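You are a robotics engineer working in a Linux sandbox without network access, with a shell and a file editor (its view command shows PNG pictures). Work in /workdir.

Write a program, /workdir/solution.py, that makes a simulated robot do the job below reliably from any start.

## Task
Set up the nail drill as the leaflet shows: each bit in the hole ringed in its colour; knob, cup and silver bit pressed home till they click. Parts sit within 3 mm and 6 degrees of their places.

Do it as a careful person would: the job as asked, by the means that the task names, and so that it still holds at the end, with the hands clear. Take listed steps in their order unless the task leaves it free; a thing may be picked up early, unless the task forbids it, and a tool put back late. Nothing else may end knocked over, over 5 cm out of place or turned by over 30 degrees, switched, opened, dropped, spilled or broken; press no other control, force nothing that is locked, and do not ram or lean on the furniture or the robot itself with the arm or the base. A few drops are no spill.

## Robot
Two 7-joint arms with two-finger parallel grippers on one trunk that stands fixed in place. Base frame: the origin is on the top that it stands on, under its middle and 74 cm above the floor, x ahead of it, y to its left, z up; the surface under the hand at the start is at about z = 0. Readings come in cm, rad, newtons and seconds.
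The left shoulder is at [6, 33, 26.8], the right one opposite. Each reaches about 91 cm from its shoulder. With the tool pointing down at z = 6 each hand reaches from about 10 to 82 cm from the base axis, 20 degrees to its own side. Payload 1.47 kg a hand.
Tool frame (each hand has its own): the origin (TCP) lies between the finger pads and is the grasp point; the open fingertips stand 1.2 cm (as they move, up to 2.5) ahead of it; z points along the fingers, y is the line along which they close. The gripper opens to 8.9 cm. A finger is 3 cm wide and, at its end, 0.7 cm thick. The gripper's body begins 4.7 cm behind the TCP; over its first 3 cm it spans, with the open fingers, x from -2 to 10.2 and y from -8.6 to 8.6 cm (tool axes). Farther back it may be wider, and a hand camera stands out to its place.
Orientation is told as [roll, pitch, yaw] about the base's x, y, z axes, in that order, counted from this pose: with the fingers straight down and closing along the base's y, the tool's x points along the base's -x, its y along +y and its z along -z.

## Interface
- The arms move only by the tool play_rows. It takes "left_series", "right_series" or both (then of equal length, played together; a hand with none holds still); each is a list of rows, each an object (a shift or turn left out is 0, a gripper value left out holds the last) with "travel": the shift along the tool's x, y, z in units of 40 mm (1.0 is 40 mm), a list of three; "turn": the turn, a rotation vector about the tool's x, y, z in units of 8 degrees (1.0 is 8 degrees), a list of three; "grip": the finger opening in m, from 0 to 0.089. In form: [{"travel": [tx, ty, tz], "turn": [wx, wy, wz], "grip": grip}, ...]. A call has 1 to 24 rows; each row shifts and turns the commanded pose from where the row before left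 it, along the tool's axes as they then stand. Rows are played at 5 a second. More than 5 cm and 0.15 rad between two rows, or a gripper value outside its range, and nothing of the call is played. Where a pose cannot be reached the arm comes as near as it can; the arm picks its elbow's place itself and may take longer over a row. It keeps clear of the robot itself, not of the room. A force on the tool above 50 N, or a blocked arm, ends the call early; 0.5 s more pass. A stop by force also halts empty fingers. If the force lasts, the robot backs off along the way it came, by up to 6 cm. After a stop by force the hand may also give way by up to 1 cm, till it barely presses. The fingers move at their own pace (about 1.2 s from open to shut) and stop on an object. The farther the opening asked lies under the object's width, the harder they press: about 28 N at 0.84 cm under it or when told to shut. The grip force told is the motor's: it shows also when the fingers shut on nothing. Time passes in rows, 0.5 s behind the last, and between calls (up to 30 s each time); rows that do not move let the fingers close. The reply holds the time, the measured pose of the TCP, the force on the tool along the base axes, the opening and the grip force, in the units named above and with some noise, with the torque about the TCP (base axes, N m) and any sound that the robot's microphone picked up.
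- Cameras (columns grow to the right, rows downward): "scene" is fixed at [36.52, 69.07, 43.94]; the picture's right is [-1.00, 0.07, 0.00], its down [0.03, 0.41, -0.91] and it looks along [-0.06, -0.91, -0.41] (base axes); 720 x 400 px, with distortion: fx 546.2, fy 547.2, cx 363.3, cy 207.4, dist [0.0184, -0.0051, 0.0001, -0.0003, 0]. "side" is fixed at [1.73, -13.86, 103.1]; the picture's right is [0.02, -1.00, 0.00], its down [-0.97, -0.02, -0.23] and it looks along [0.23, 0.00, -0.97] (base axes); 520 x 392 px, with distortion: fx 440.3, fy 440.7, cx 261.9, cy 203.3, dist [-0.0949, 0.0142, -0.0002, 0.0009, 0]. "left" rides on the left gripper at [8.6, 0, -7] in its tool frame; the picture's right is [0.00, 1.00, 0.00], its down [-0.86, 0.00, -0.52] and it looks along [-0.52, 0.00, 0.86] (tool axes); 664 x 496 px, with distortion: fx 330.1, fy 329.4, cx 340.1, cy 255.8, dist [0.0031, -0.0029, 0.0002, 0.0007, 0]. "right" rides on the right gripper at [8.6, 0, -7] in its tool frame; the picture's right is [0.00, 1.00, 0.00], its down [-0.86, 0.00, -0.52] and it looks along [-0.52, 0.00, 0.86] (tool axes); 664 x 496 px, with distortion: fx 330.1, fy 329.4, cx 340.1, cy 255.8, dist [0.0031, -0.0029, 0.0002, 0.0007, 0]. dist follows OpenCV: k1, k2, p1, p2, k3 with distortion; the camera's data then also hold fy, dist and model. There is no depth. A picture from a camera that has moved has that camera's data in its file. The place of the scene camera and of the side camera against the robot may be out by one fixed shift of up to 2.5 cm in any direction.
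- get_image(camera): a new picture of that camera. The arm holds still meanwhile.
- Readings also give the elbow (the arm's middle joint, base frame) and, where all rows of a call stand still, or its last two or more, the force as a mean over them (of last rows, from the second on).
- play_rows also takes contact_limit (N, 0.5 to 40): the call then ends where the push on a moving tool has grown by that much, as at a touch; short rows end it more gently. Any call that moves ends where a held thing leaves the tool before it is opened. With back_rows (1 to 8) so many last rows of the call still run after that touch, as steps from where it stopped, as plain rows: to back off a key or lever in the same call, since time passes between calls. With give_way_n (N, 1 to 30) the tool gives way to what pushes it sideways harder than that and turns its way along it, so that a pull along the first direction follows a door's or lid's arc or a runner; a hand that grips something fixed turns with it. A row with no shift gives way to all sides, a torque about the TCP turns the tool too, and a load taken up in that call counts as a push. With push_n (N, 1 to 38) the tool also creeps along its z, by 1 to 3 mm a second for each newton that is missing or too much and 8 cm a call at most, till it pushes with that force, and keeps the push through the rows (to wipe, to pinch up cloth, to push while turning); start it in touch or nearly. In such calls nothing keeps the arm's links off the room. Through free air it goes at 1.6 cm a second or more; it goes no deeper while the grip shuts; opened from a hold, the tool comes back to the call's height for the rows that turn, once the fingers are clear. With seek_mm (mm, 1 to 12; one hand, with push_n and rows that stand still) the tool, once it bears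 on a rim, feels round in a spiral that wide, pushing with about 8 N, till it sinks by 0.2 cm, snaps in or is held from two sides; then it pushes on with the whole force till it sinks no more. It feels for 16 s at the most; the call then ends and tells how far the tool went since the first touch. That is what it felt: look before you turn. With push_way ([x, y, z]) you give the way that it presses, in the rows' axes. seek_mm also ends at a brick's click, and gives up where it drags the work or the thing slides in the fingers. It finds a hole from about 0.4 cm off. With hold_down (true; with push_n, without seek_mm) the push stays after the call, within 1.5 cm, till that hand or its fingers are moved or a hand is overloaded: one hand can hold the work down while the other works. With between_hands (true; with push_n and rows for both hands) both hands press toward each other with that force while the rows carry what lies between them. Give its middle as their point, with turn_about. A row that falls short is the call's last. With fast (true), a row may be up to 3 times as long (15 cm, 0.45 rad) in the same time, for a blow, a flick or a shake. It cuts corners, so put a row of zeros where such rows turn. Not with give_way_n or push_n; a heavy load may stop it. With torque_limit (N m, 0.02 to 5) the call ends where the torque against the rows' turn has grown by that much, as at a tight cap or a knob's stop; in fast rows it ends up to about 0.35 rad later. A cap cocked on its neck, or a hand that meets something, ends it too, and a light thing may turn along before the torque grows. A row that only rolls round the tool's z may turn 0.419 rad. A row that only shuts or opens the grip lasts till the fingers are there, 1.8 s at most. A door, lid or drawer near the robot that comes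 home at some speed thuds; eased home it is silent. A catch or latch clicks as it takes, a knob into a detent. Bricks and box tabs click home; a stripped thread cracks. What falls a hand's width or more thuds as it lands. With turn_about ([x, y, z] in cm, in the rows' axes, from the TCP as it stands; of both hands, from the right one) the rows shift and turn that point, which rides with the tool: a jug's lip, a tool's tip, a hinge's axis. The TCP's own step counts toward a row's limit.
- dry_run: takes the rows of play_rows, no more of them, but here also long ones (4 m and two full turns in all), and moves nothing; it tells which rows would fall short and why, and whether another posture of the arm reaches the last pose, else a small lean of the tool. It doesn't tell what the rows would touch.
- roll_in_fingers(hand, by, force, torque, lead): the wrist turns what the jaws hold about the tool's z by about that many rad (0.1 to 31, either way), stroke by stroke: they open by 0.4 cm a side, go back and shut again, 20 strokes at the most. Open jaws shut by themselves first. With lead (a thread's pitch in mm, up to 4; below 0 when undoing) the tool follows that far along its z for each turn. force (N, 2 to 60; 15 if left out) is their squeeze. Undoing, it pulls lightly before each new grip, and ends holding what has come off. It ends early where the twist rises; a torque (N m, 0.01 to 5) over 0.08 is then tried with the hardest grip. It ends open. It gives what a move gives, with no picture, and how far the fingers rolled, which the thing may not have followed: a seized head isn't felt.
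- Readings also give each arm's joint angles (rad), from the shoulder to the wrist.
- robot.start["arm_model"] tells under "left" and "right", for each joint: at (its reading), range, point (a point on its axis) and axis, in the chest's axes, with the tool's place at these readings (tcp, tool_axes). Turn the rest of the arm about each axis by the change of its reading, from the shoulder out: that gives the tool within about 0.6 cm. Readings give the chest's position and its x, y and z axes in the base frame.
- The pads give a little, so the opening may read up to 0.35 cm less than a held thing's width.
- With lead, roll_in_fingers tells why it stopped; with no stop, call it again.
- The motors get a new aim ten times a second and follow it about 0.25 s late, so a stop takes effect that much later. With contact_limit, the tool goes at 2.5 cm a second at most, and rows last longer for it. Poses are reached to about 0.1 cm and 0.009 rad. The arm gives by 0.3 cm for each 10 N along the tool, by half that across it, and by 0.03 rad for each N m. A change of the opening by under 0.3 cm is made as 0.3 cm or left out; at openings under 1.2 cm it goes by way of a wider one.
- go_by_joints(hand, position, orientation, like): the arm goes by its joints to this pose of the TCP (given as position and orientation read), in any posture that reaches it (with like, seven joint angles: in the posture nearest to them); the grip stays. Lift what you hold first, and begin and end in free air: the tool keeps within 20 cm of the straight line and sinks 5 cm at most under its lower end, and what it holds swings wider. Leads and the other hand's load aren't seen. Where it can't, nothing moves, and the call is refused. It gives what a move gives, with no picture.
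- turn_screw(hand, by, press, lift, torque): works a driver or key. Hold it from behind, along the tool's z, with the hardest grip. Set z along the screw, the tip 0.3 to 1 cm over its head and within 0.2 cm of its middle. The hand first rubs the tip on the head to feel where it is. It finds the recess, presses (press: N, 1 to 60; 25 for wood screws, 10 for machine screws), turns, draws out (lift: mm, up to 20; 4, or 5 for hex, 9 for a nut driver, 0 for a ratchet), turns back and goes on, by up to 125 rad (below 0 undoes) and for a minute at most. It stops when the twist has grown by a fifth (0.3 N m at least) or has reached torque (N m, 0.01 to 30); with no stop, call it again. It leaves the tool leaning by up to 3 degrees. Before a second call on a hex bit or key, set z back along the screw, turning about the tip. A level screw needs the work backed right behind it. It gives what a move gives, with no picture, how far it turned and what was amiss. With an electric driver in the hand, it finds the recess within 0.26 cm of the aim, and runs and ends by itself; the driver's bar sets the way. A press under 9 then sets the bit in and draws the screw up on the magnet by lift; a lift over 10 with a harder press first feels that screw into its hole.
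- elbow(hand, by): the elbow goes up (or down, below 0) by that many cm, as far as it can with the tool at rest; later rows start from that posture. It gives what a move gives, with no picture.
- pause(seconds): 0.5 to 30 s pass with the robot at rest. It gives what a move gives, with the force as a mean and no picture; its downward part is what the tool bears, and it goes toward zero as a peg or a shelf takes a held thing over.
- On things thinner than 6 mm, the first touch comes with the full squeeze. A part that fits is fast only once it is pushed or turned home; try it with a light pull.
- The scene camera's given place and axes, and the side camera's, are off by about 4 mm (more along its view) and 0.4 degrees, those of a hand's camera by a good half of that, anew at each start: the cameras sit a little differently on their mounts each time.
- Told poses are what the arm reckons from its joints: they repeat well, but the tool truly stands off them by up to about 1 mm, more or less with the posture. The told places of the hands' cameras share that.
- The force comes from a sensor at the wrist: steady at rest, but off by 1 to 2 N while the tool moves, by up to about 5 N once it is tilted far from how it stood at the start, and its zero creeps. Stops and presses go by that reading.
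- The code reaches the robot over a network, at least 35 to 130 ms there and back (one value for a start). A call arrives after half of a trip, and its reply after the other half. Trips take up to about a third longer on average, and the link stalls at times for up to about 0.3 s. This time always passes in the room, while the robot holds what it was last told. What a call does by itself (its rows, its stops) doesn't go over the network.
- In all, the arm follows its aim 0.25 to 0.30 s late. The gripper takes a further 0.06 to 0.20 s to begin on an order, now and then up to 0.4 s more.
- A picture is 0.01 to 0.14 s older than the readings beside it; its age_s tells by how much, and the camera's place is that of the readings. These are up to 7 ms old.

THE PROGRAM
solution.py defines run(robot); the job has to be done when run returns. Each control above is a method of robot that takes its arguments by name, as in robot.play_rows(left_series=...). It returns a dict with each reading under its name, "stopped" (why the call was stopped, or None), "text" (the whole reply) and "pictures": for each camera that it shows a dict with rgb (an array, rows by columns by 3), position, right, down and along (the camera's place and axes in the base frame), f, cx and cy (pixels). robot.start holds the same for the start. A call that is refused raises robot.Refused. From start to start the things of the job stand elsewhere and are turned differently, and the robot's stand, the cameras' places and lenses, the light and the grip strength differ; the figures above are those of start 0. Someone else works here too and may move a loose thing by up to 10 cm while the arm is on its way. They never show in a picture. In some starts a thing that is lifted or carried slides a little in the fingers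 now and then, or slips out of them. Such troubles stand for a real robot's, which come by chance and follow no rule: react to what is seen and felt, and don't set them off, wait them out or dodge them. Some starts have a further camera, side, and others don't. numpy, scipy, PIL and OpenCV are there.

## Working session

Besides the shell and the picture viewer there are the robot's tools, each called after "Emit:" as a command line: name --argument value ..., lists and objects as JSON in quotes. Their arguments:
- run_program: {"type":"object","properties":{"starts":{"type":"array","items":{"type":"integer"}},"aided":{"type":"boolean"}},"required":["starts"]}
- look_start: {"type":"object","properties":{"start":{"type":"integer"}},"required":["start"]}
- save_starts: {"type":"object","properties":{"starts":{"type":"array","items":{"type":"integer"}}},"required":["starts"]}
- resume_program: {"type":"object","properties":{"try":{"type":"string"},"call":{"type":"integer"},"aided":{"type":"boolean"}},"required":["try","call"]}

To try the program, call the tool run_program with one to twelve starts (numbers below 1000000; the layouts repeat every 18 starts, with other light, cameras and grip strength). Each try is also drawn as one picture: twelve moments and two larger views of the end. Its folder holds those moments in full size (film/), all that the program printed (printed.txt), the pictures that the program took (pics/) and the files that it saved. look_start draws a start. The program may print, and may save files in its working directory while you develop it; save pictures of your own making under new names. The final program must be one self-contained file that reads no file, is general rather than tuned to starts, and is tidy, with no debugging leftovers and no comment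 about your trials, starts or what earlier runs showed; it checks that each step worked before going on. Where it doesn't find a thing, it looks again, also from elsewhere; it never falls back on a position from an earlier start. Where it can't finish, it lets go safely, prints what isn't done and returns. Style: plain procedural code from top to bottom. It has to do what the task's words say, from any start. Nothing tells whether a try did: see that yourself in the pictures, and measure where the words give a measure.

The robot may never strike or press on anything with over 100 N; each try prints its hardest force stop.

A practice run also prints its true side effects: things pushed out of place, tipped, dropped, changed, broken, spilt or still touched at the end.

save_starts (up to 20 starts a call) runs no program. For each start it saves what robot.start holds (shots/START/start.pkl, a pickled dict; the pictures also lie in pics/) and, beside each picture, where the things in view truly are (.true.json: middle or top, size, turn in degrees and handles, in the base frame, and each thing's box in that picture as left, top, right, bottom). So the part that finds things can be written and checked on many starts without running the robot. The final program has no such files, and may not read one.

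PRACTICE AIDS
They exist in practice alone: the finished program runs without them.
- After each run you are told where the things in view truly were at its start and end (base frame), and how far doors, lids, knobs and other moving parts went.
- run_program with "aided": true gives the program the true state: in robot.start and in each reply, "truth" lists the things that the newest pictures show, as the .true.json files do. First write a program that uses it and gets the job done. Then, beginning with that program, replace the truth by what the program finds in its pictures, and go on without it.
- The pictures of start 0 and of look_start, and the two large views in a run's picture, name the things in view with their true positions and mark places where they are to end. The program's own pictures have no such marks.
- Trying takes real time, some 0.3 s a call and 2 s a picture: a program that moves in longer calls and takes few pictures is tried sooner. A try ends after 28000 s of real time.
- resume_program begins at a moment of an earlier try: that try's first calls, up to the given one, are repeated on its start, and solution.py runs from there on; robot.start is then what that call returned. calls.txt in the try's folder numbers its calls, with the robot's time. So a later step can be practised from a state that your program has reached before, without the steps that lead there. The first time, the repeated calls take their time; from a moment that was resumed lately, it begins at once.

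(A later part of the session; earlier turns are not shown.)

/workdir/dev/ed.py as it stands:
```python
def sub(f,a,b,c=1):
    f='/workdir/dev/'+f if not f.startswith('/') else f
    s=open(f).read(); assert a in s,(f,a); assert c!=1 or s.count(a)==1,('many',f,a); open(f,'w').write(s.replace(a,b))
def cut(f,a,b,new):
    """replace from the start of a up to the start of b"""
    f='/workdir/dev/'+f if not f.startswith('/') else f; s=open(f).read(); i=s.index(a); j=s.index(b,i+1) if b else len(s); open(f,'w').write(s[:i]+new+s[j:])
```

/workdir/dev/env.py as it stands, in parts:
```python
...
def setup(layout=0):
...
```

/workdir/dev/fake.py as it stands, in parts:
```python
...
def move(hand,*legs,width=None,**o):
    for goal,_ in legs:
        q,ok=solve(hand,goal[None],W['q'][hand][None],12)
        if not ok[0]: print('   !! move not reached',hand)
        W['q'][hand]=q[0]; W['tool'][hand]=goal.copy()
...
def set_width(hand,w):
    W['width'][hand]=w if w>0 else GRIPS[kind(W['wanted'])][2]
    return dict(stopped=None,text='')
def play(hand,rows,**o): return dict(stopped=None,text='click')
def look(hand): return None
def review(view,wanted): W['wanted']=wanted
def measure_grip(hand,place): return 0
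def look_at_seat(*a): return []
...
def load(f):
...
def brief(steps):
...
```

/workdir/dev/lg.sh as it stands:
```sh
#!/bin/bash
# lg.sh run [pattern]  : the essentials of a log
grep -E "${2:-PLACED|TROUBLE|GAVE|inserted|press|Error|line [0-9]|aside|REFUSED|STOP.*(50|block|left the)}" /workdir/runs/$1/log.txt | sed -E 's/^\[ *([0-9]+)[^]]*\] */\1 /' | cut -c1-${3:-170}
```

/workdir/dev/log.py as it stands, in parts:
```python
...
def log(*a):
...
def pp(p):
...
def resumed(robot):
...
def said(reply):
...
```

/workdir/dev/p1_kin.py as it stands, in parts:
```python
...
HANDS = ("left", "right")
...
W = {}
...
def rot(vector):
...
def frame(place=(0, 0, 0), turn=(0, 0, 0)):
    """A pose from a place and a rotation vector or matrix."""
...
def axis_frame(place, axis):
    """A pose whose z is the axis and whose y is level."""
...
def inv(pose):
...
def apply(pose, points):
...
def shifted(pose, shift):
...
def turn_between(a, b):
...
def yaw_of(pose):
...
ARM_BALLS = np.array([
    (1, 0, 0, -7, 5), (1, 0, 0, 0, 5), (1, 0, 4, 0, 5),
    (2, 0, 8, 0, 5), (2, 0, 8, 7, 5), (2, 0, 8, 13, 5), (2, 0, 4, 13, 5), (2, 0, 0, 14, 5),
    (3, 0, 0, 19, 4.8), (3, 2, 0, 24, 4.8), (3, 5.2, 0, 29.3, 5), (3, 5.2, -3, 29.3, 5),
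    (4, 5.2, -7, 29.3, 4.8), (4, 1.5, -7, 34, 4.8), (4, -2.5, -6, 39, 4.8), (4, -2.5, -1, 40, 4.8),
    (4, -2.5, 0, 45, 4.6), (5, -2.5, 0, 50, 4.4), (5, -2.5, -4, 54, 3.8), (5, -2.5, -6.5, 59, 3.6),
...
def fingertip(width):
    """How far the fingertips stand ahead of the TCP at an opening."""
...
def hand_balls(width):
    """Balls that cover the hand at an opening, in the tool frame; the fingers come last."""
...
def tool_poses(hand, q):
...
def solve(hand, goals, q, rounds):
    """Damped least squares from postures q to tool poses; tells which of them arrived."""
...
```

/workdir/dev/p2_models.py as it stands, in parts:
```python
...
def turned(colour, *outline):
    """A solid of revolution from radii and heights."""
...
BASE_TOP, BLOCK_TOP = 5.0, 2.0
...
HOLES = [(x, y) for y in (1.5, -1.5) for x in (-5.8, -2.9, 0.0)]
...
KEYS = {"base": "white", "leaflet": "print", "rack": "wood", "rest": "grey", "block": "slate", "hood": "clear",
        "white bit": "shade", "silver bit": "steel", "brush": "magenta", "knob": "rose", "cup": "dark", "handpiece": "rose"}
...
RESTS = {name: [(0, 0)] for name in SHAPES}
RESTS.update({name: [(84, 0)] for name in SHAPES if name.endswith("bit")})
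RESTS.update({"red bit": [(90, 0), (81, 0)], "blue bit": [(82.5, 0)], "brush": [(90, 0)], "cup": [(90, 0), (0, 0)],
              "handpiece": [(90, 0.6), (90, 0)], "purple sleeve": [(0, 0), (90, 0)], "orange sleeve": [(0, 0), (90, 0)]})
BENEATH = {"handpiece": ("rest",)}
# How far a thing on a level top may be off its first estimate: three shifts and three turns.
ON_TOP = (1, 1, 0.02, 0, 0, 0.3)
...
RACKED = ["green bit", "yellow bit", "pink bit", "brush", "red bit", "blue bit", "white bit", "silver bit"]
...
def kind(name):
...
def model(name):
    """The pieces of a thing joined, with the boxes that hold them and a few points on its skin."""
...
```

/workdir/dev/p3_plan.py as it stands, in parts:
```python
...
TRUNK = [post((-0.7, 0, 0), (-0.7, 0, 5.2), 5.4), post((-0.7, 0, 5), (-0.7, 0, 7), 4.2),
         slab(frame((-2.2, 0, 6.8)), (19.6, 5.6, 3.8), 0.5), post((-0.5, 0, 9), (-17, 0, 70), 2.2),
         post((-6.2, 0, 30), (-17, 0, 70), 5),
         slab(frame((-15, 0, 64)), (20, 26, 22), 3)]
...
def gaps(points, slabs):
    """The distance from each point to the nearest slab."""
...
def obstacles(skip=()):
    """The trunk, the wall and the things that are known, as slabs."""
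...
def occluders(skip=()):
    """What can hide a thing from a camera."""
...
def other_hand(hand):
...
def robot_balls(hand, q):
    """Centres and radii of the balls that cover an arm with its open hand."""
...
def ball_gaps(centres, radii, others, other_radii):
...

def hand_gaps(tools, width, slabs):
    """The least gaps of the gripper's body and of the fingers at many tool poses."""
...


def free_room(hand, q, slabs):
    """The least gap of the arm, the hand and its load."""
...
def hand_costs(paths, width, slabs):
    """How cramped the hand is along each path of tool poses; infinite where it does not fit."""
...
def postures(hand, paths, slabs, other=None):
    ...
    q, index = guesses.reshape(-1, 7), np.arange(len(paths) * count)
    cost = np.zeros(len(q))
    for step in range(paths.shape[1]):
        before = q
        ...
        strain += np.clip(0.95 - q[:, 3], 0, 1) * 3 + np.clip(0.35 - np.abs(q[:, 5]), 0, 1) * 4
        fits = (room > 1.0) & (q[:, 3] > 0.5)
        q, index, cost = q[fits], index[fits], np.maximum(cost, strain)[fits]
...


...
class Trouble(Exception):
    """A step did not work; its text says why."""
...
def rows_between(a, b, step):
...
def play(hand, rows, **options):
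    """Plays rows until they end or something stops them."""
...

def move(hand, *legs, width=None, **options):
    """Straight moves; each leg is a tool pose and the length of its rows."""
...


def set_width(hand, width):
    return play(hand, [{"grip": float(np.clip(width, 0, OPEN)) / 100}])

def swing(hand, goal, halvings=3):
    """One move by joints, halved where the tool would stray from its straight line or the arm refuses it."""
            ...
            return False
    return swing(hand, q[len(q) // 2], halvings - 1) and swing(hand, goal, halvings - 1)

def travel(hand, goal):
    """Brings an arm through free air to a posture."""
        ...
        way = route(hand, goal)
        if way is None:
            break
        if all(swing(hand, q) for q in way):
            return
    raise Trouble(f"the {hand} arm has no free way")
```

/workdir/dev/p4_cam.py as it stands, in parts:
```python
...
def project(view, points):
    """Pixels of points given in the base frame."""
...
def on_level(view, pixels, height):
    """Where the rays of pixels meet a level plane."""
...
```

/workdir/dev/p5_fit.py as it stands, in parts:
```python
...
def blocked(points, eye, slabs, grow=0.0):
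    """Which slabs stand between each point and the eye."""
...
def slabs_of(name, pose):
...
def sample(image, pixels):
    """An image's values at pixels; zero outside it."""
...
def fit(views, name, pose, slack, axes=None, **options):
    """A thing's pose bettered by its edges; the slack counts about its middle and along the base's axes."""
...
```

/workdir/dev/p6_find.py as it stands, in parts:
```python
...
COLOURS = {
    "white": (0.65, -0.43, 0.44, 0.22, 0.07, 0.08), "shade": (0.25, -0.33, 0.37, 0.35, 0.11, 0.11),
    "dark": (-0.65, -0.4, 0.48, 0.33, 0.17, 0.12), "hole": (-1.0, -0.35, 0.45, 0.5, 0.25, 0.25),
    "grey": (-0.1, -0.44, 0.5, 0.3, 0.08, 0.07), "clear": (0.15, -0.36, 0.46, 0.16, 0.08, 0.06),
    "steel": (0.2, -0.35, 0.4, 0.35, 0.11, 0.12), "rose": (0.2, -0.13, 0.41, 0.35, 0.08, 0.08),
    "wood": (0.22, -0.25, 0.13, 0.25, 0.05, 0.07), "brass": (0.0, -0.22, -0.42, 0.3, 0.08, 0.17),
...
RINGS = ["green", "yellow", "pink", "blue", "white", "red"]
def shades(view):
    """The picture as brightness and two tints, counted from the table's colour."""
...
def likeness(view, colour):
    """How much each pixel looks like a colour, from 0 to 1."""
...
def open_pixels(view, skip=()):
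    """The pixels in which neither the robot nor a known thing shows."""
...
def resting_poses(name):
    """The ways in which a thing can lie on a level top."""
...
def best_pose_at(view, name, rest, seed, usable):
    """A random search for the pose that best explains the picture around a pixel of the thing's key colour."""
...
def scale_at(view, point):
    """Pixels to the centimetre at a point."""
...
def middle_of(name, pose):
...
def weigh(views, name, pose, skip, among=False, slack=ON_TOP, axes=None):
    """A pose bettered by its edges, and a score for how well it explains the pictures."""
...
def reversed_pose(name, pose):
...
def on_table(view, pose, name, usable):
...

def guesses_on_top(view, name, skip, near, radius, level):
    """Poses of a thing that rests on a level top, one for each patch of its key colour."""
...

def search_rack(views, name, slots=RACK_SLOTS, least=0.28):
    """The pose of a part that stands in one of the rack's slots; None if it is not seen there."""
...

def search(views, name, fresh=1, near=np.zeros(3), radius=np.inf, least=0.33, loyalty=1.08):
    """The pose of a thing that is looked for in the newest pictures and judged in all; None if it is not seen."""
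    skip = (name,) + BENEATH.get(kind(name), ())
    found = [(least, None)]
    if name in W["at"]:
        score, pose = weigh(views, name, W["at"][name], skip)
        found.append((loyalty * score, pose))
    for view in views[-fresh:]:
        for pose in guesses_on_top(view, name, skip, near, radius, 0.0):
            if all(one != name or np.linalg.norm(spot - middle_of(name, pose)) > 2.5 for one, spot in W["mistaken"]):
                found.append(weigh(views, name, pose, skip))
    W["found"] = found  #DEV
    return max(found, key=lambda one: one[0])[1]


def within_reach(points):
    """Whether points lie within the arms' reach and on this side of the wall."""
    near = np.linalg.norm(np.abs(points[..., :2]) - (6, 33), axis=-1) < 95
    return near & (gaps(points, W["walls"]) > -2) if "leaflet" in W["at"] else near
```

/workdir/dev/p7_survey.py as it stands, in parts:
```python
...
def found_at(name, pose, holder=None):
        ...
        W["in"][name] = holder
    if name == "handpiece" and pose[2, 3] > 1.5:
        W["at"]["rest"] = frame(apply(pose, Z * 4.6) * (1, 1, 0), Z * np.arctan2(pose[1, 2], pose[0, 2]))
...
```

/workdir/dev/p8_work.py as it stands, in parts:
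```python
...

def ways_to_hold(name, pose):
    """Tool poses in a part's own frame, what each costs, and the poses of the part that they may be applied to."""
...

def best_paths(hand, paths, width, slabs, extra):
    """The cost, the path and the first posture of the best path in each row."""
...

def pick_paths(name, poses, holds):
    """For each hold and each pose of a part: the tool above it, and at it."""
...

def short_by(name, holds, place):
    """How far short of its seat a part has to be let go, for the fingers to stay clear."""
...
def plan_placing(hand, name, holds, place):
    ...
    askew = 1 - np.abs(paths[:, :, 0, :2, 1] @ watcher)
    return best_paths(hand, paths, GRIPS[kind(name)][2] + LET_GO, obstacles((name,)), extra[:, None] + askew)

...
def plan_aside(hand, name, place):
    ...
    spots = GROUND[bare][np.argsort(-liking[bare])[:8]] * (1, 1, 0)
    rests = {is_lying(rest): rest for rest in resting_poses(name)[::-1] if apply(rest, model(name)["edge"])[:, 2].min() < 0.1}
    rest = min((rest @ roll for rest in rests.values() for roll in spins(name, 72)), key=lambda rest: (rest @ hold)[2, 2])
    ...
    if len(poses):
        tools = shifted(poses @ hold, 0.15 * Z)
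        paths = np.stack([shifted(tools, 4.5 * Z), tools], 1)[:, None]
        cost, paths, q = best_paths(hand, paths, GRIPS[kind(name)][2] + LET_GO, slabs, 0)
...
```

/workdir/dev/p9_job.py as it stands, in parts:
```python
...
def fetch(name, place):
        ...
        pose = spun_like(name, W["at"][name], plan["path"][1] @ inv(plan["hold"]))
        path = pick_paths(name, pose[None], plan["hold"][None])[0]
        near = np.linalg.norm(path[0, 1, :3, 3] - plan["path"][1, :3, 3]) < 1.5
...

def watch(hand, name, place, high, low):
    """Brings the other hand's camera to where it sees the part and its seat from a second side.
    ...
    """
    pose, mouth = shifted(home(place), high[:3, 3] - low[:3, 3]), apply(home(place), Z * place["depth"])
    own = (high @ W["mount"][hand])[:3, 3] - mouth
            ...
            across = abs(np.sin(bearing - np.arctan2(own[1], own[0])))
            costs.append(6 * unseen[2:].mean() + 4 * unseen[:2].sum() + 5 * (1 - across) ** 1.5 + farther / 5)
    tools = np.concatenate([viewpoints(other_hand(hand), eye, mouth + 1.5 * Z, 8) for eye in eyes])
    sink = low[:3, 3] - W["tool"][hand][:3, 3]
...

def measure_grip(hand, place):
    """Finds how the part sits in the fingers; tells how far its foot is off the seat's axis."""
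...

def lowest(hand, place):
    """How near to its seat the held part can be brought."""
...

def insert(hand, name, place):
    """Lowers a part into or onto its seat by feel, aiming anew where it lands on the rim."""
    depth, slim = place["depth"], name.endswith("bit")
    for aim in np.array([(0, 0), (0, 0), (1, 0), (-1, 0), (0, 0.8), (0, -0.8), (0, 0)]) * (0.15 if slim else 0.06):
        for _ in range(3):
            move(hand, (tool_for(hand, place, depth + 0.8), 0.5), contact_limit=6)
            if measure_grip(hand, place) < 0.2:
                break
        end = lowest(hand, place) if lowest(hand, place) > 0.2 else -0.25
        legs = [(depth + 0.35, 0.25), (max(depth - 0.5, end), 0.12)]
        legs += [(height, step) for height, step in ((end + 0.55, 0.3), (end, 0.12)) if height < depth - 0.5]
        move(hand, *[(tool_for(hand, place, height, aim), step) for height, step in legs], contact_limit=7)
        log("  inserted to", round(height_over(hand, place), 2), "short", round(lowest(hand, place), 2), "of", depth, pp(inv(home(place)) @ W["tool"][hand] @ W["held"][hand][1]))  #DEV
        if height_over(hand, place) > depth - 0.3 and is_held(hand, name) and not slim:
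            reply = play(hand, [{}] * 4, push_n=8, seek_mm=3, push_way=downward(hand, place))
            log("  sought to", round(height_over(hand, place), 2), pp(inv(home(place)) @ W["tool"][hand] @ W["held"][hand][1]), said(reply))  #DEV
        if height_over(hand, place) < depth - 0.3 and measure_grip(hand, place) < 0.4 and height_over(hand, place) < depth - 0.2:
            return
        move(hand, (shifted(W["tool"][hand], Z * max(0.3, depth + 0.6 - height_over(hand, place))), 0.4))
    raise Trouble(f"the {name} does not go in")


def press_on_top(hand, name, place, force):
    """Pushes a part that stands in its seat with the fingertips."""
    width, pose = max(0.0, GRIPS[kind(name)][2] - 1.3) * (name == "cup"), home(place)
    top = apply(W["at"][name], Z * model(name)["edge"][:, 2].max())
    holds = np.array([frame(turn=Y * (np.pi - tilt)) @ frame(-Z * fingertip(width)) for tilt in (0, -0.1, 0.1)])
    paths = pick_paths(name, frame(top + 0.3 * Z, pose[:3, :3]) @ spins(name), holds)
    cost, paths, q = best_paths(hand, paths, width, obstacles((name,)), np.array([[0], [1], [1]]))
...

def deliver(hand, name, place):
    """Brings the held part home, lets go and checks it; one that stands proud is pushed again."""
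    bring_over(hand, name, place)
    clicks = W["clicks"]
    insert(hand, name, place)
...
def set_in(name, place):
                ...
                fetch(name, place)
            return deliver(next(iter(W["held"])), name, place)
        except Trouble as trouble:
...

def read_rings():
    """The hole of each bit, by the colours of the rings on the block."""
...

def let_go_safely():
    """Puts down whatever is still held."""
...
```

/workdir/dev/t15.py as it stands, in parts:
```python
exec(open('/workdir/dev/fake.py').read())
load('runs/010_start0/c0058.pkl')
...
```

```bash
cd /workdir && cat > /tmp/e3.py <<'E'
import sys; sys.path.insert(0,'/workdir/dev')
from ed import *
# ---- planner
sub('p3_plan.py','''def hand_gaps(tools, width, slabs):''','''def folded(hand, q):
    """How nearly the hand comes so close to its own arm or the trunk that the robot will not go there; 0 to 1."""
    centres, radii = robot_balls(hand, q)
    near, far = np.arange(np.sum(ARM_BALLS[:, 0] < 4)), np.arange(np.sum(ARM_BALLS[:, 0] < 6), len(radii) - 4)
    own = ball_gaps(centres[:, far], radii[far], centres[:, near], radii[near])
    trunk = (gaps(centres[:, far], TRUNK) - radii[far]).min(1)
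    return np.clip(np.maximum((7 - own) / 3, (3.5 - trunk) / 3), 0, 1)


def hand_gaps(tools, width, slabs):''')
sub('p3_plan.py','''    cost = np.zeros(len(q))
    for step in range(paths.shape[1]):''','''    cost, refused = np.zeros(len(q)), np.reshape(W["refused"][hand], (-1, 7))
    for step in range(paths.shape[1]):''')
sub('p3_plan.py','''        fits = (room > 1.0) & (q[:, 3] > 0.5)''','''        strain += 6 * folded(hand, q) + 8 * (np.linalg.norm((q[:, None] - refused)[..., :6], axis=2) < 0.4).any(1)
        fits = (room > 1.0) & (q[:, 3] > 0.5)''')
cut('p3_plan.py','def move(hand','def set_width','''def move(hand, *legs, **options):
    """Straight moves; each leg is a tool pose and the length of its rows. To fall short counts as a stop."""
    rows, pose = [], W["tool"][hand]
    for goal, step in legs:
        rows += rows_between(pose, goal, step)
        pose = goal
    reply = play(hand, rows, **options)
    tool = W["tool"][hand]
    missed = np.linalg.norm(tool[:3, 3] - pose[:3, 3]) > 0.25 or np.linalg.norm(turn_between(tool, pose)) > 0.03
    if missed and "out of reach" in reply["text"] and not reply["stopped"]:
        W["refused"][hand].append(W["q"][hand])
        reply = {**play(hand, rows_between(pose, tool, 1.5)), "stopped": "out of reach"}
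    return reply


''')
sub('p3_plan.py','''    return swing(hand, q[len(q) // 2], halvings - 1) and swing(hand, goal, halvings - 1)''','''    middle = q[np.argmax(np.minimum(np.abs(q[:, 5]), 0.4) - 3 * np.linspace(-0.5, 0.5, len(q)) ** 2)]
    return swing(hand, middle, halvings - 1) and swing(hand, goal, halvings - 1)''')
sub('p3_plan.py','''        if way is None:
            break
        if all(swing(hand, q) for q in way):
            return
''','''        if way is None:
            break
        if all(swing(hand, q) for q in way):
            return
        if np.abs(W["q"][hand] - goal).max() < 0.3:
            break
''')
# ---- holds
cut('p8_work.py','def ways_to_hold','def best_paths','''def lowest_point(name, pose):
    return apply(pose, model(name)["edge"])[:, 2].min()


def ways_to_hold(name, pose):
    """Tool poses in a part's own frame, what each costs, and the poses of the part that they may be applied to."""
    height, deep, width = GRIPS[kind(name)]
    holds, costs = [], []

    def add(height, tilt, along, deep, flip, cost):
        slant = frame(Z * height, Y * (np.pi - tilt))
        holds.append(slant @ frame((-along, 0, deep - fingertip(width)), Z * flip))
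        costs.append(cost)

    if pose[2, 2] > 0.7:
        for tilt in np.radians([0, -15, 15, -30, 30, -45]):
            for flip in (0, np.pi) if name == "block" else (0,):
                add(height, tilt, 0, deep, flip, 4 * abs(tilt))
    if pose[2, 2] < -0.7:
        for tilt in np.radians([135, 225]):
            add(0.3 * height, tilt, 0, 0.5 * deep, 0, 1)
    if holds:
        return np.array(holds), np.array(costs), pose @ spins(name)
    pose = axis_frame(pose[:3, 3], pose[:3, 2])
    above = apply(pose, Z * height)[2] - lowest_point(name, pose) - (0.3 if width > 2 else 0.05)
    deep = min(deep, 0.65 * above)
    for lean in np.radians([-45, -30, -18, -8, 8, 16, 24, 32, 40, 48, 56]):
        sine = abs(np.sin(lean))
        inset = (above + 0.33 * (sine + np.cos(lean) - 1) - deep * np.cos(lean)) / sine
        along, tilt = np.sign(lean) * (min(inset, 2.2) - PAD / 2), np.arccos(pose[2, 2]) - lean
        for flip in (0, np.pi) if inset > 0.4 else ():
            add(height, tilt, along, deep, flip, 0.5 * (flip == 0))
            if lean < -0.2 and not name.endswith("bit"):
                add(height / 3, tilt, along, deep, flip, 2)
    return np.array(holds), np.array(costs), pose[None]


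''')
cut('p8_work.py','def pick_paths','def short_by','''def pick_paths(poses, holds):
    """For each hold and each pose of a part: the tool above it, and at it. From a lying part's foot it comes aslant."""
    tools = poses[None] @ holds[:, None]
    rise = Z if is_lying(poses[0]) else poses[0, :3, 2]
    aslant = (holds[:, 2, 2] > 0.4)[:, None, None] & (poses[0, 2, 2] > -0.7)
    return np.stack([shifted(tools, 4.5 * np.where(aslant, -tools[..., :3, 2], rise)), tools], 2)


''')
sub('p8_work.py','pick_paths(name, ','pick_paths(',0)
sub('p9_job.py','pick_paths(name, ','pick_paths(',0)
sub('p8_work.py','''    return best_paths(hand, paths, GRIPS[kind(name)][2] + LET_GO, obstacles((name,)), extra[:, None] + askew)''',
'''    eyes, mouth = (paths[:, :, 1] @ W["mount"][hand])[..., :3, 3], apply(home(place), Z * (place["depth"] + 0.4))
    blind = blocked(eyes.reshape(-1, 3), mouth, occluders((name,))).any(1).reshape(askew.shape)
    return best_paths(hand, paths, GRIPS[kind(name)][2] + LET_GO, obstacles((name,)), extra[:, None] + askew + blind)''')
sub('p8_work.py','''if apply(rest, model(name)["edge"])[:, 2].min() < 0.1}''','''if lowest_point(name, rest) < 0.1 and rest[2, 2] > -0.7}''')
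# ---- job
cut('p9_job.py','def watch(','    pose, mouth = shifted(home','''def watch(hand, name, place, high, low, anew=False):
    """Brings the other hand's camera to where it sees the part and its seat from a second side, or from a new one.

    The working hand will go between the tool poses high and low.
    """
    before = (W["tool"][other_hand(hand)] @ W["mount"][other_hand(hand)])[:3, 3]
''')
sub('p9_job.py','''+ 5 * (1 - across) ** 1.5 + farther / 5)''','''+ 5 * (1 - across) ** 1.5 + farther / 5
                         + anew * np.clip(12 - 0.8 * np.linalg.norm(eyes[-1] - before), 0, 8))''')
cut('p9_job.py','def measure_grip','def lowest(hand','''def measure_grip(hand, place, least=0.3):
    """Finds how the part sits in the fingers; tells how well the pictures bear that out."""
    name, grip = W["held"][hand]
    if not is_held(hand, name):
        raise Trouble(f"the {name} left the fingers")
    pose, angular = W["tool"][hand] @ grip, name in ("block", "hood")
    views = look_at_seat(hand, name, place, pose)
    axes, slack = pose @ frame(Z * GRIPS[kind(name)][0]), (0.1, 0.06, 0.1, 0.02, 0.035, 0.015 * angular)
    seen, score = track(views, name, pose, axes, slack, (0.3, 0.15, 0.4, 0.06, 0.1, 0.03 * angular), occluders(), 12)
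    if score < 0.42:
        wide = track(views, name, pose, axes, slack, (0.7, 0.15, 0.8, 0.15, 0.45, 0.03 * angular), occluders(), 40)
        if wide[1] > max(0.45, score + 0.13):
            seen, score = wide
    keep(views, [(name, seen), (place["holder"], W["at"][place["holder"]])])  #DEV
    if score > least:
        W["held"][hand] = name, inv(W["tool"][hand]) @ seen
    log("  part vs seat", round(score, 2), pp(inv(home(place)) @ W["tool"][hand] @ W["held"][hand][1]))  #DEV
    return score


def off_axis(hand, place):
    """How far the held part's foot is off the seat's axis."""
    return np.linalg.norm(apply(inv(home(place)) @ W["tool"][hand] @ W["held"][hand][1], [0 * Z, Z])[:, :2], axis=1).max()


def has_slid(hand, grip):
    """Whether the held part sits so unlike an earlier grip that its way has to be planned anew."""
    change = inv(grip) @ W["held"][hand][1]
    return np.linalg.norm(change[:2, 2]) > 0.17 or np.linalg.norm(change[:3, 3]) > 1.2


def measure_seated(hand, name, place):
    """Finds a part that has been let go at its seat; tells how high it stands over it."""
    angular = name in ("block", "hood")
    slack, stray = (0.1, 0.1, 0.15, 0.03, 0.03, 0.01 * angular), (0.15, 0.15, 0.5, 0.06, 0.06, 0.02 * angular)
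    for least in (0.45, 0.4, 0.35):
        views = look_at_seat(hand, name, place, W["at"][name])
        axes = W["at"][name] @ frame(Z * place["depth"])
        seen, score = track(views, name, W["at"][name], axes, slack, stray, occluders((name,)), 10)
        keep(views, [(name, seen), (place["holder"], W["at"][place["holder"]])])  #DEV
        log("PLACED", name, round(score, 2), pp(inv(home(place)) @ seen))  #DEV
        offset = inv(home(place)) @ seen
        if score > least and np.linalg.norm(apply(offset, Z * place["depth"])[:2]) < 0.4:
            W["at"][name] = seen if name == "handpiece" else frame(seen[:3, 3], Z * yaw_of(seen))
            return offset[2, 3] + angular * max(0, 7.5 * abs(offset[2, 0]) - 0.1)
        if least > 0.35:
            watch(hand, name, place, W["tool"][hand], shifted(W["tool"][hand], -4.5 * Z), anew=True)
    forget(name, seen[:3, 3])
    raise Trouble(f"the {name} is not seen in its place")


# ---------------------------------------------------------------- putting a part in its place

def bring_over(hand, name, place, limit):
    """Carries a part over its seat, with the other hand watching; if that costs over the limit, it is laid aside."""
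    for _ in range(3):
        grip = W["held"][hand][1]
        cost, _, q = plan_placing(hand, name, inv(grip)[None], place)
        if cost[0] > limit:
            break
        park(other_hand(hand))
        travel(hand, q[0])
        for anew in (False, True):
            watch(hand, name, place, tool_for(hand, place, place["depth"] + 0.7), tool_for(hand, place, 0), anew)
            if measure_grip(hand, place) > 0.35:
                break
        path = np.array([[tool_for(hand, place, place["depth"] + 4.5), tool_for(hand, place, lowest(hand, place))]])
        if not has_slid(hand, grip) and np.isfinite(hand_costs(path, W["width"][hand] + LET_GO, obstacles((name,)))[0]):
            return steady(move(hand, (tool_for(hand, place, place["depth"] + 4), 0.8)), name)
    lay_aside(hand, name, place)
    raise Trouble(f"the {name} has to be taken anew")


''')
cut('p9_job.py','def insert(','def press_on_top','''def insert(hand, name, place):
    """Lowers a part into or onto its seat by feel, aiming anew where it lands on the rim."""
    depth, slim, grip = place["depth"], name.endswith("bit"), W["held"][hand][1]
    for aim in np.array([(0, 0), (0, 0), (1, 0), (-1, 0), (0, 0.8), (0, -0.8), (0, 0)]) * (0.15 if slim else 0.06):
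        for _ in range(3):
            if has_slid(hand, grip):
                raise Trouble(f"the {name} has slid in the fingers")
            if move(hand, (tool_for(hand, place, depth + 0.8), 0.5), contact_limit=6)["stopped"] == "out of reach":
                raise Trouble(f"the arm does not get the {name} to its place")
            measure_grip(hand, place)
            if off_axis(hand, place) < 0.2:
                break
        end = lowest(hand, place) if lowest(hand, place) > 0.2 else -0.25
        legs = [(depth + 0.35, 0.25), (max(depth - 0.5, end), 0.12)]
        legs += [(height, step) for height, step in ((end + 0.55, 0.3), (end, 0.12)) if height < depth - 0.5]
        move(hand, *[(tool_for(hand, place, height, aim), step) for height, step in legs], contact_limit=7)
        log("  inserted to", round(height_over(hand, place), 2), "short", round(lowest(hand, place), 2), "of", depth, pp(inv(home(place)) @ W["tool"][hand] @ W["held"][hand][1]))  #DEV
        if height_over(hand, place) > depth - 0.3 and is_held(hand, name) and not slim:
            reply = play(hand, [{}] * 4, push_n=8, seek_mm=3, push_way=downward(hand, place))
            log("  sought to", round(height_over(hand, place), 2), pp(inv(home(place)) @ W["tool"][hand] @ W["held"][hand][1]), said(reply))  #DEV
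        if height_over(hand, place) < depth - 0.3:
            if measure_grip(hand, place, 0.45) <= 0.45 or off_axis(hand, place) < 0.4 and height_over(hand, place) < depth - 0.2:
                return
        rise_clear(hand, max(1.4, depth + 0.6 - height_over(hand, place)))
    raise Trouble(f"the {name} does not go in")


''')
sub('p9_job.py','''def deliver(hand, name, place):
    """Brings the held part home, lets go and checks it; one that stands proud is pushed again."""
    bring_over(hand, name, place)
''','''def deliver(hand, name, place):
    """Puts the held part home, lets go and checks it; one that stands proud is pushed again."""
''')
sub('p9_job.py','''            return deliver(next(iter(W["held"])), name, place)''','''            hand = next(iter(W["held"]))
            bring_over(hand, name, place, 9 + 2 * attempt)
            return deliver(hand, name, place)''')
# ---- search on the tops of things
cut('p6_find.py','def guesses_on_top','def search_rack','''def guesses_on_top(view, name, skip, near, radius, top=None):
    """Poses of a thing that rests on the table or on the top of another, one for each patch of its key colour."""
    level = W["at"][top][2, 3] + TOPS[top] if top else 0.0
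    shape, usable = model(name), open_pixels(view, skip + (("base", top) if top else ()))
    ground = on_level(view, np.dstack(np.meshgrid(*[np.arange(0.0, n, 2) for n in usable.shape[::-1]])), level + 1)
    size = np.ptp(shape["centre"][shape["colour"] == KEYS[kind(name)]], axis=0).min().clip(0.8, 6)
    scale = scale_at(view, ground[len(ground) // 3, ground.shape[1] // 2])
    keyed = np.maximum(likeness(view, KEYS[kind(name)]), likeness(view, "knurl") if name == "knob" and name in W["last seen"] else 0)
    strength = cv2.GaussianBlur((keyed * usable)[::2, ::2], (0, 0), 0.1 * size * scale)
    strength *= (np.linalg.norm(ground[..., :2] - near[:2], axis=2) < radius + shape["reach"]) & within_reach(ground)
    strength *= strength > 0.25
    strength *= 0.1 + cv2.blur(likeness(view, "table")[::2, ::2], (int(scale * (1 + shape["reach"])) | 1,) * 2)
    if top:
        strength *= gaps(ground, slabs_of(top, W["at"][top])[:1]) < 1.1
    for _ in range(6):
        row, column = np.unravel_index(strength.argmax(), strength.shape)
        if not strength[row, column]:
            return
        strength *= np.linalg.norm(ground - ground[row, column], axis=2) > 0.5 + 0.7 * shape["reach"]
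        for rest in resting_poses(name)[:None if name in W["last seen"] else 1]:
            pose, score = best_pose_at(view, name, shifted(rest, Z * level), 2.0 * np.array([column, row]), usable)
            if score > 0.15 if top else score > 0.25 and on_table(view, pose, name, usable):
                yield pose
                if name in ("base", "block") or is_lying(pose) and name not in RACKED:
                    yield reversed_pose(name, pose)


''')
cut('p6_find.py','def search(views','def within_reach','''def search(views, name, fresh=1, near=np.zeros(3), radius=np.inf, least=0.33, loyalty=1.08):
    """The pose of a thing that is looked for in the newest pictures and judged in all; None if it is not seen."""
    skip = (name,) + BENEATH.get(kind(name), ())
    found = [(least + 0.05 * (name == "silver bit" and name not in W["at"]), None)]
    if name in W["at"]:
        pose = W["at"][name]
        score, pose = weigh(views, name, pose, skip, lowest_point(name, pose) > 1.5)
        found.append((loyalty * score, pose))
        if name == "block" or is_lying(pose) and name not in RACKED:
            found.append(weigh(views, name, reversed_pose(name, pose), skip, lowest_point(name, pose) > 1.5))
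    lost = W["last seen"].get(name)
    tops = [top for top in TOPS if lost is not None and lost[2] > 4 and top in W["at"] and top != name
            and gaps(lost * (1, 1, 0), slabs_of("base", W["at"]["base"])) < 12]
    for view in views[-fresh:]:
        for top in [None] + tops:
            for pose in guesses_on_top(view, name, skip, near, radius, top):
                if all(one != name or np.linalg.norm(spot - middle_of(name, pose)) > 2.5 for one, spot in W["mistaken"]):
                    score, pose = weigh(views, name, pose, skip, bool(top))
                    found.append((score - 0.08 * bool(top), pose))
    W["found"] = found  #DEV
    return max(found, key=lambda one: one[0])[1]


''')
sub('p2_models.py','''BENEATH = {"handpiece": ("rest",)}''','''BENEATH = {"handpiece": ("rest",)}
TOPS = {"base": BASE_TOP, "block": BLOCK_TOP, "hood": 5.5}''')
cut('p2_models.py','RESTS.update({"red bit"','BENEATH','''RESTS.update({name: [(0, 0), (90, 0), (180, 0)] for name in ("knob", "purple sleeve", "orange sleeve")})
RESTS.update({"red bit": [(90, 0), (81, 0)], "blue bit": [(82.5, 0)], "brush": [(90, 0)], "cup": [(90, 0), (0, 0), (180, 0)],
              "handpiece": [(90, 0.6), (90, 0)]})
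''')
sub('p7_survey.py','''    if name == "handpiece" and pose[2, 3] > 1.5:''','''    if name == "handpiece" and 1.5 < pose[2, 3] < 2.5:''')
E
python /tmp/e3.py && grep -n "width=" dev/p[0-9]*.py | cut -c1-140; grep -n "def is_lying" -A2 dev/p8_work.py; dev/build.sh
```

```text
dev/p4_cam.py:97:    W.update(robot=robot, tool={}, q={}, width={}, clicks=0, faults=[], mistaken=[], held={}, at={}, walls=[], dice=np.rand
37:def is_lying(pose):
38-    return pose[2, 2] < 0.7
39-
```

```bash
cd /workdir && cat > /tmp/e4.py <<'E'
import sys; sys.path.insert(0,'/workdir/dev')
from ed import *
sub('p8_work.py','return pose[2, 2] < 0.7','return abs(pose[2, 2]) < 0.7')
sub('p8_work.py','''    rise = Z if is_lying(poses[0]) else poses[0, :3, 2]
    aslant = (holds[:, 2, 2] > 0.4)[:, None, None] & (poses[0, 2, 2] > -0.7)''','''    rise = Z if poses[0, 2, 2] < 0.7 else poses[0, :3, 2]
    aslant = (holds[:, 2, 2] > 0.4)[:, None, None] & is_lying(poses[0])''')
sub('p8_work.py','''        tools = shifted(poses @ hold, 0.15 * Z)
''','''        balls = hand_balls(GRIPS[kind(name)][2] + LET_GO)
        tools = shifted(poses @ hold, Z * np.clip(np.max(balls[:, 3] - apply(rest @ hold, balls[:, :3])[:, 2]), 0.15, 0.6))
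''')
cut('p9_job.py','def read_rings','def let_go_safely','''def ring_colours(view, block):
    """The colour of each ring on the block at a pose, in the order of the holes; None if they are not all there."""
    circle = 0.55 * np.array([rot(Z * angle) @ X for angle in np.arange(12) * np.pi / 6])
    rings = np.c_[HOLES, [BLOCK_TOP] * len(HOLES)][:, None] + circle
    pixels = project(view, apply(fit([view], "block", block, ON_TOP)[0], rings))
    tints = np.median(sample(shades(view), pixels), axis=1)[:, 1:]
    unlike = np.linalg.norm(tints[:, None] - [COLOURS[colour][1:3] for colour in RINGS], axis=2)
    holes, chosen = linear_sum_assignment(unlike ** 2)
    log("rings", [RINGS[i] for i in chosen], unlike[holes, chosen], tints.ravel())  #DEV
    return [RINGS[i] for i in chosen] if unlike[holes, chosen].max() < 0.6 else None


def read_rings():
    """The seat of each bit, by the colours of the rings; a block that sits the wrong way round is turned."""
    for turn in (0, 0.4, 0.2):
        block = W["at"].get("block")
        if block is not None and look_closely(apply(block, Z * BLOCK_TOP), [rot(Z * (turn + i * np.pi / 4)) @ X for i in range(8)], 22):
            colours = ring_colours(W["views"][-1], block)
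            if colours:
                return {colour + " bit": seat("block", hole, BLOCK_TOP, 1.5) for colour, hole in zip(colours, HOLES)}
            if ring_colours(W["views"][-1], reversed_pose("block", block)):
                found_at("block", reversed_pose("block", block))
                set_in("block", SEATS["block"])
    raise Trouble("the rings on the block cannot be read")


''')
sub('fake.py','def measure_grip(hand,place): return 0','def measure_grip(hand,place,least=0): return 1')
sub('fake.py',"def play(hand,rows,**o): return dict(stopped=None,text='click')","def play(hand,rows,**o):\n    W['clicks']+='push_n' in o\n    return dict(stopped=None,text='click')")
sub('fake.py',"    return dict(stopped=None,text='')\n","    return dict(stopped=None,text='')\ndef resumed(r): return None\n")
sub('fake.py',"        q,ok=solve(hand,goal[None],W['q'][hand][None],12)\n","        if o.get('contact_limit') in (7,4) and hand in W['held']:\n            n,g=W['held'][hand]; floor=0 if o['contact_limit']==4 else home(SEATS2[n])[2,3]\n            goal=shifted(goal,Z*max(0,floor-lowest_point(n,goal@g)))\n        q,ok=solve(hand,goal[None],W['q'][hand][None],12)\n")
open('/workdir/dev/fake.py','a').write('''
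SEATS2={'block':SEATS['block']}
SEATS2.update({c+" bit":seat("block",HOLES[RINGS.index(c)],BLOCK_TOP,1.5) for c in "red blue green yellow pink white".split()},**SEATS)
''')
E
python /tmp/e4.py; cat > dev/t35.py <<'E'
exec(open('/workdir/dev/fake.py').read())
for d in sys.argv[1:]:
    L=int(d.split('start')[1])%18; setup(L)
    load(sorted(glob.glob(f'/workdir/runs/{d}/c0*.pkl'))[0]); W['refused']={h:[] for h in HANDS}
    print(d,end=' '); brief(list(SEATS2.items())); print(W['faults'])
E
(python dev/t35.py 019_start2 019_start5 > /tmp/o1 2>&1 &  python dev/t35.py 019_start3 019_start6 > /tmp/o2 2>&1; wait); cat /tmp/o1 /tmp/o2 | cut -c1-1200
```

```text
019_start2 Traceback (most recent call last):
  File "/workdir/dev/t35.py", line 5, in <module>
    print(d,end=' '); brief(list(SEATS2.items())); print(W['faults'])
                      ~~~~~^^^^^^^^^^^^^^^^^^^^^^
  File "<string>", line 64, in brief
  File "<string>", line 47, in job
  File "/workdir/dev/p9_job.py", line 390, in set_in
    return deliver(hand, name, place)
  File "/workdir/dev/p9_job.py", line 345, in deliver
    log("  pressed", push, "to", round(height_over(hand, place), 2), said(reply)[1:])  #DEV
                                                                     ^^^^
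NameError: name 'said' is not defined
019_start3 Traceback (most recent call last):
  File "/workdir/dev/t35.py", line 5, in <module>
    print(d,end=' '); brief(list(SEATS2.items())); print(W['faults'])
                      ~~~~~^^^^^^^^^^^^^^^^^^^^^^
  File "<string>", line 64, in brief
  File "<string>", line 47, in job
  File "/workdir/dev/p9_job.py", line 390, in set_in
    return deliver(hand, name, place)
  File "/workdir/dev/p9_job.py", line 345, in deliver
    log("  pressed", push, "to", round(height_over(hand, place), 2), said(reply)[1:])  #DEV
                                                                     ^^^^
NameError: name 'said' is not defined
```

```bash
cd /workdir && echo "def said(r): return []" >> dev/fake.py; export OMP_NUM_THREADS=1 OPENBLAS_NUM_THREADS=1; (python dev/t35.py 019_start2 019_start5 > /tmp/o1 2>&1 &  python dev/t35.py 019_start3 019_start6 > /tmp/o2 2>&1; wait); cat /tmp/o1 /tmp/o2 | cut -c1-1200
```

```text
019_start2 bloc:l1.6 w1.3/0.5 (1s) | red :l5.2 w3.7/1.9 (2s) | blue:l7.5 ASIDE4.8 blue:r3.0 w2.2/1.7 (8s) | gree:l0.5 w6.3/4.3 (2s) | yell:l0.6 w6.4/3.2 (2s) | pink:l1.6 w4.4/3.3 (2s) | whit:l1.4 w5.3/3.3 (2s) | oran:r0.3 w6.3/3.8 (2s) | purp:r1.4 w6.2/3.8 (2s) | oran:l2.8 w6.7/3.6 (2s) | purp:r1.7 w6.2/3.8 (2s) | hood:l1.3 w1.6/1.4 (2s) | knob:r0.2 x x w9.3/3.6 (4s) | brus:l2.5 w5.8/3.1 (2s) | cup:l7.4 ASIDE1.2 cup:l0.6 x x x x x x x w18.1/1.6 (13s) | hand:l0.9 w1.4/0.7 (1s) | silv:l0.4 w2.4/2.3 (2s) |
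[]
019_start5 Traceback (most recent call last):
  File "/workdir/dev/t35.py", line 5, in <module>
    print(d,end=' '); brief(list(SEATS2.items())); print(W['faults'])
                      ~~~~~^^^^^^^^^^^^^^^^^^^^^^
  File "<string>", line 64, in brief
  File "<string>", line 47, in job
  File "/workdir/dev/p9_job.py", line 384, in set_in
    hunt([name], W["last seen"].get(name, W["at"]["base"][:3, 3]), 15)
    ~~~~^^^^^^^^^^^^^^^^^^^^^^^^^^^^^^^^^^^^^^^^^^^^^^^^^^^^^^^^^^^^^^
  File "/workdir/dev/p7_survey.py", line 129, in hunt
    inspect_rack({0: 0.3, 5: -0.7, 12: 0.7}[count])
    ~~~~~~~~~~~~^^^^^^^^^^^^^^^^^^^^^^^^^^^^^^^^^^^
  File "/workdir/dev/p7_survey.py", line 185, in inspect_rack
    pose = search(views, "rack", near=rack[:3, 3], radius=11)
  File "/workdir/dev/p6_find.py", line 272, in search
    score, pose = weigh(views, name, pose, skip, lowest_point(name, pose) > 1.5)
                  ~~~~~^^^^^^^^^^^^^^^^^^^^^^^^^^^^^^^^^^^^^^^^^^^^^^^^^^^^^^^^^
  File "/workdir/dev/p6_find.py", line 203, in weigh
    weights = judge(views, name, pose, skip, among)[1]
              ~~~~~^^^^^^^^^^^^^^^^^^^^^^^^^^^^^^^^
  File "/workdir/dev/p6_find.py", line 194, in judge
    scale = scale_at(view, middle)
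  File "/workdir/dev/p6_find.py", line 182, in scale_at
    return view["focal"][0] / max(3.0, (point - view["camera"][:3, 3]) @ view["camera"][:3, 2])
           ~~~~^^^^^^^^^
TypeError: 'NoneType' object is not subscriptable
019_start3 bloc:l3.2 w1.1/0.5 (1s) | red :l1.6 ASIDE5.7 red :r3.9 w2.1/1.8 (8s) | blue:l3.5 w3.9/2.2 (1s) | gree:l0.6 w6.3/4.3 (1s) | yell:l0.7 w5.8/3.2 (2s) | pink:l1.4 w5.3/3.3 (1s) | whit:l1.4 w5.5/3.3 (2s) | oran:r0.3 w6.3/3.8 (2s) | purp:r1.5 w6.2/3.8 (2s) | oran:r0.1 w6.0/3.8 (3s) | purp:r1.5 w6.2/3.8 (3s) | hood:l1.4 w1.5/1.5 (4s) | knob:r0.4 w5.6/3.5 (2s) | brus:l2.3 w5.8/3.1 (2s) | cup:r4.3 ASIDE1.0 cup:l0.9 x x x x x w5.9/1.5 (12s) | hand:l0.9 w1.4/0.7 (3s) | silv:l0.4 w2.4/2.3 (2s) |
[]
019_start6 bloc:l7.5 w1.1/0.5 (1s) | red :r3.8 w5.7/1.9 (2s) | blue:l2.0 ASIDE4.9 blue:l3.0 w2.0/1.7 (9s) | gree:l0.2 w6.3/4.3 (3s) | yell:l0.2 w5.1/3.2 (2s) | pink:l1.0 w5.3/3.3 (2s) | whit:l0.3 w6.3/3.3 (2s) | oran:r9.7 w4.9/3.2 (2s) | purp:l3.1 w5.4/3.5 (2s) | oran:r0.7 w6.2/3.8 (2s) | purp:l2.2 w5.4/3.5 (2s) | hood:l0.3 w1.3/1.3 (2s) | knob:l1.0 x x w5.7/3.5 (4s) | brus:l0.3 [the right arm has no free way] brus:l0.3 w5.8/3.1 (3s) | cup:r5.0 w5.0/2.0 (1s) | hand:r1.0 w2.3/0.6 (2s) | silv:r0.3 w3.3/2.3 (3s) |
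[]
```

```bash
cd /workdir && export OMP_NUM_THREADS=1 OPENBLAS_NUM_THREADS=1; cat > dev/t36.py <<'E'
exec(open('/workdir/dev/fake.py').read())
CASES=[]
_r=route
def route(hand,goal):
    w=_r(hand,goal)
    if w is None:
        sl=obstacles(W["held"].get(hand, ())[:1]);e=np.array([W['q'][hand],goal])
        CASES.append(({k:(dict(v) if isinstance(v,dict) else v) for k,v in W.items() if k not in('robot','models','views')},hand,goal))
        sys.stderr.write(f"{hand} {e.round(1).tolist()} room {free_room(hand,e,sl).round(1)} {W['tool'][hand][:3,3].round()} -> {tool_poses(hand,goal)[0][:3,3].round()} other {W['tool'][other_hand(hand)][:3,3].round()} {W['q'][other_hand(hand)].round(1)}\n")
    return w
for d in sys.argv[1:]:
    L=int(d.split('start')[1])%18; setup(L)
    load(sorted(glob.glob(f'/workdir/runs/{d}/c0*.pkl'))[0]); W['refused']={h:[] for h in HANDS}
    print(d,end=' '); brief(list(SEATS2.items())); print(W['faults'])
pickle.dump(CASES,open(f'/tmp/cases{sys.argv[1]}.pkl','wb'))
E
(python dev/t36.py 019_start2 > /dev/null 2>/tmp/o1 &  python dev/t36.py 019_start3 019_start6 > /dev/null 2>/tmp/o2; wait); cat /tmp/o1 /tmp/o2 | cut -c1-260; dev/lg.sh 019_start5 "rack|hunt" 160 | head -24
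```

```text
left [[-0.8, -0.8, 0.0, 2.3, 0.0, 1.7, 2.3], [2.9, 0.6, -0.5, 2.6, 2.6, -1.1, -0.9]] room [4.7 3.2] [22. 50. 38.] -> [11. 15. 14.] other [27. 17. 14.] [ 1.2  0.3  0.   1.9 -0.   0.9  0.4]
left [[-0.8, -0.8, 0.0, 2.3, 0.0, 1.7, 2.3], [2.0, 0.3, 0.4, 2.7, -0.7, 1.7, 2.4]] room [4.7 1.3] [22. 50. 38.] -> [ 9. 15. 10.] other [27. 17. 14.] [ 1.2  0.3  0.   1.9 -0.   0.9  0.4]
right [[-0.8, -0.8, -0.0, 2.3, -0.0, 1.7, -0.8], [2.4, 0.1, -0.7, 2.8, 1.2, -0.8, -1.7]] room [9.3 1.3] [ 22. -50.  38.] -> [21.  7. 18.] other [33. 16. 14.] [ 1.5  0.8 -0.8  1.8 -0.1  1.9  2.5]
right [[-0.8, -0.8, -0.0, 2.3, -0.0, 1.7, -0.8], [1.7, -0.3, -0.4, 2.9, -2.5, 0.8, 2.1]] room [9.3 1.1] [ 22. -50.  38.] -> [22.  4. 15.] other [33. 16. 14.] [ 1.5  0.8 -0.8  1.8 -0.1  1.9  2.5]
right [[-0.8, -0.8, -0.0, 2.3, -0.0, 1.7, -0.8], [3.0, 1.4, -1.2, 2.1, -0.2, 0.9, 2.7]] room [9.3 1.1] [ 22. -50.  38.] -> [14. 15. 10.] other [33. 16. 14.] [ 1.5  0.8 -0.8  1.8 -0.1  1.9  2.5]
right [[-0.8, -0.8, -0.0, 2.3, -0.0, 1.7, -0.8], [2.1, -0.6, -1.1, 3.0, -2.9, 0.8, 1.1]] room [9.3 1.3] [ 22. -50.  38.] -> [22.  2. 14.] other [33. 16. 14.] [ 1.5  0.8 -0.8  1.8 -0.1  1.9  2.5]
right [[-0.8, -0.8, -0.0, 2.3, -0.0, 1.7, -0.8], [-0.6, 1.6, 0.7, 3.0, -0.7, -1.3, -2.2]] room [9.3 0.5] [ 22. -50.  38.] -> [25. -1. 10.] other [33. 16. 14.] [ 1.5  0.8 -0.8  1.8 -0.1  1.9  2.5]
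right [[-0.8, -0.8, -0.0, 2.3, -0.0, 1.7, -0.8], [1.9, 0.5, -0.4, 3.0, 0.6, -1.3, 1.8]] room [9.3 1.6] [ 22. -50.  38.] -> [22.  2. 14.] other [33. 16. 14.] [ 1.5  0.8 -0.8  1.8 -0.1  1.9  2.5]
right [[-0.8, -0.8, -0.0, 2.3, -0.0, 1.7, -0.8], [2.6, 1.7, -0.7, 3.0, 0.7, -1.4, 2.3]] room [9.3 0.8] [ 22. -50.  38.] -> [23.  0. 10.] other [33. 16. 14.] [ 1.5  0.8 -0.8  1.8 -0.1  1.9  2.5]
left [[1.4, -0.9, -1.1, 2.7, 2.3, -1.1, 2.6], [-0.8, -0.8, 0.0, 2.3, 0.0, 1.7, 1.5]] room [1.2 0.8] [26. 35. 14.] -> [22. 50. 38.] other [19. 19. 15.] [ 1.8  0.5 -0.4  2.6  0.1 -1.1 -0.5]
right [[-0.8, -0.8, -0.0, 2.3, -0.0, 1.7, -0.8], [2.8, 1.4, -1.1, 1.9, -0.3, 1.1, 2.1]] room [9.3 2.4] [ 22. -50.  38.] -> [13. 17.  9.] other [33. 15. 14.] [ 1.2  0.8 -0.5  1.7 -0.2  2.1  2.7]
right [[-0.8, -0.8, -0.0, 2.3, -0.0, 1.7, -0.8], [1.5, -0.3, -0.2, 2.7, -1.9, 0.5, 1.0]] room [9.3 2.2] [ 22. -50.  38.] -> [21.  7. 18.] other [33. 15. 14.] [ 1.2  0.8 -0.5  1.7 -0.2  2.1  2.7]
right [[-0.8, -0.8, -0.0, 2.3, -0.0, 1.7, -0.8], [0.7, -0.4, 0.6, 2.7, -1.1, 0.3, -1.4]] room [9.3 1.6] [ 22. -50.  38.] -> [21.  7. 19.] other [33. 15. 14.] [ 1.2  0.8 -0.5  1.7 -0.2  2.1  2.7]
right [[-0.8, -0.8, -0.0, 2.3, -0.0, 1.7, -0.8], [0.2, -0.7, 1.2, 2.7, 0.8, 0.3, -2.0]] room [9.3 0.3] [ 22. -50.  38.] -> [22.  9. 21.] other [33. 15. 14.] [ 1.2  0.8 -0.5  1.7 -0.2  2.1  2.7]
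right [[-0.8, -0.8, -0.0, 2.3, -0.0, 1.7, -0.8], [2.3, 0.5, -0.4, 2.8, 1.2, -1.1, 0.8]] room [9.3 1.6] [ 22. -50.  38.] -> [20.  5. 15.] other [33. 15. 14.] [ 1.2  0.8 -0.5  1.7 -0.2  2.1  2.7]
right [[-0.8, -0.8, 0.0, 2.3, 0.0, 1.7, 2.3], [-2.0, 1.0, 1.0, 2.3, 0.1, 1.5, -1.6]] room [1.8 4.4] [ 22. -50.  38.] -> [ 28. -42.  11.] other [ 26. -24.  13.] [ 1.2  0.5  0.   1.6 -0.   1.   0.4]
right [[-0.8, -0.8, 0.0, 2.3, 0.0, 1.7, 2.3], [-1.8, 1.3, 1.1, 2.0, -0.1, 1.7, -2.1]] room [1.8 3.5] [ 22. -50.  38.] -> [ 32. -41.   9.] other [ 26. -24.  13.] [ 1.2  0.5  0.   1.6 -0.   1.   0.4]
right [[-0.4, 0.1, -0.6, 2.5, 0.6, 1.7, -1.5], [-0.8, -0.8, 0.0, 2.3, 0.0, 1.7, 2.3]] room [3.4 1.9] [ 26. -41.  14.] -> [ 22. -50.  38.] other [ 26. -24.  13.] [ 1.2  0.5  0.   1.6 -0.   1.   0.4]
27 found rack 0.61 [35.15 33.86  0.01] z[0. 0. 1.] yaw-83.4
31 rack green bit [0.68]
31 rack yellow bit [0.59]
31 rack pink bit [0.61 0.24]
31 rack brush [0.59]
31 rack red bit []
31 rack blue bit []
31 rack white bit [0.22 0.25 0.38 0.59]
31 rack silver bit [0.22 0.26 0.48]
31 hunt ['purple sleeve 2'] [  2.  -20.    0.5]
54 track base [   0.65    0.8  1537.95] try 0 first 0.65 moved [-0.04  0.   -0.13] [ 0.    0.   -0.18]
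54 track block [   0.33    0.42 2676.82] try 0 first 0.33 moved [-0.03 -0.    0.06] [0.38 1.38 0.08]
54 track block [   0.33    0.42 2676.82] try 0 first 0.33 moved [-0.03 -0.    0.06] [0.38 1.38 0.08]
58 track base [   0.61    0.77 1599.83] try 0 first 0.61 moved [-0.01  0.03 -0.01] [0.  0.  0.1]
58 track block [   0.37    0.46 2643.8 ] try 0 first 0.37 moved [-0.03  0.02  0.06] [0.6  2.83 0.06]
61 track base [   0.61    0.76 1632.17] try 0 first 0.61 moved [ 0.01 -0.01 -0.01] [ 0.    0.   -0.02]
61 track block [   0.42    0.53 2419.39] try 0 first 0.42 moved [ 0.05 -0.01 -0.04] [-0.08  0.15 -0.08]
66 track base [   0.71    0.86 1987.88] try 0 first 0.71 moved [ 0.02 -0.01  0.01] [0.   0.   0.07]
66 track block [   0.45    0.57 2546.17] try 0 first 0.45 moved [0.07 0.05 0.03] [0.31 0.13 0.02]
```

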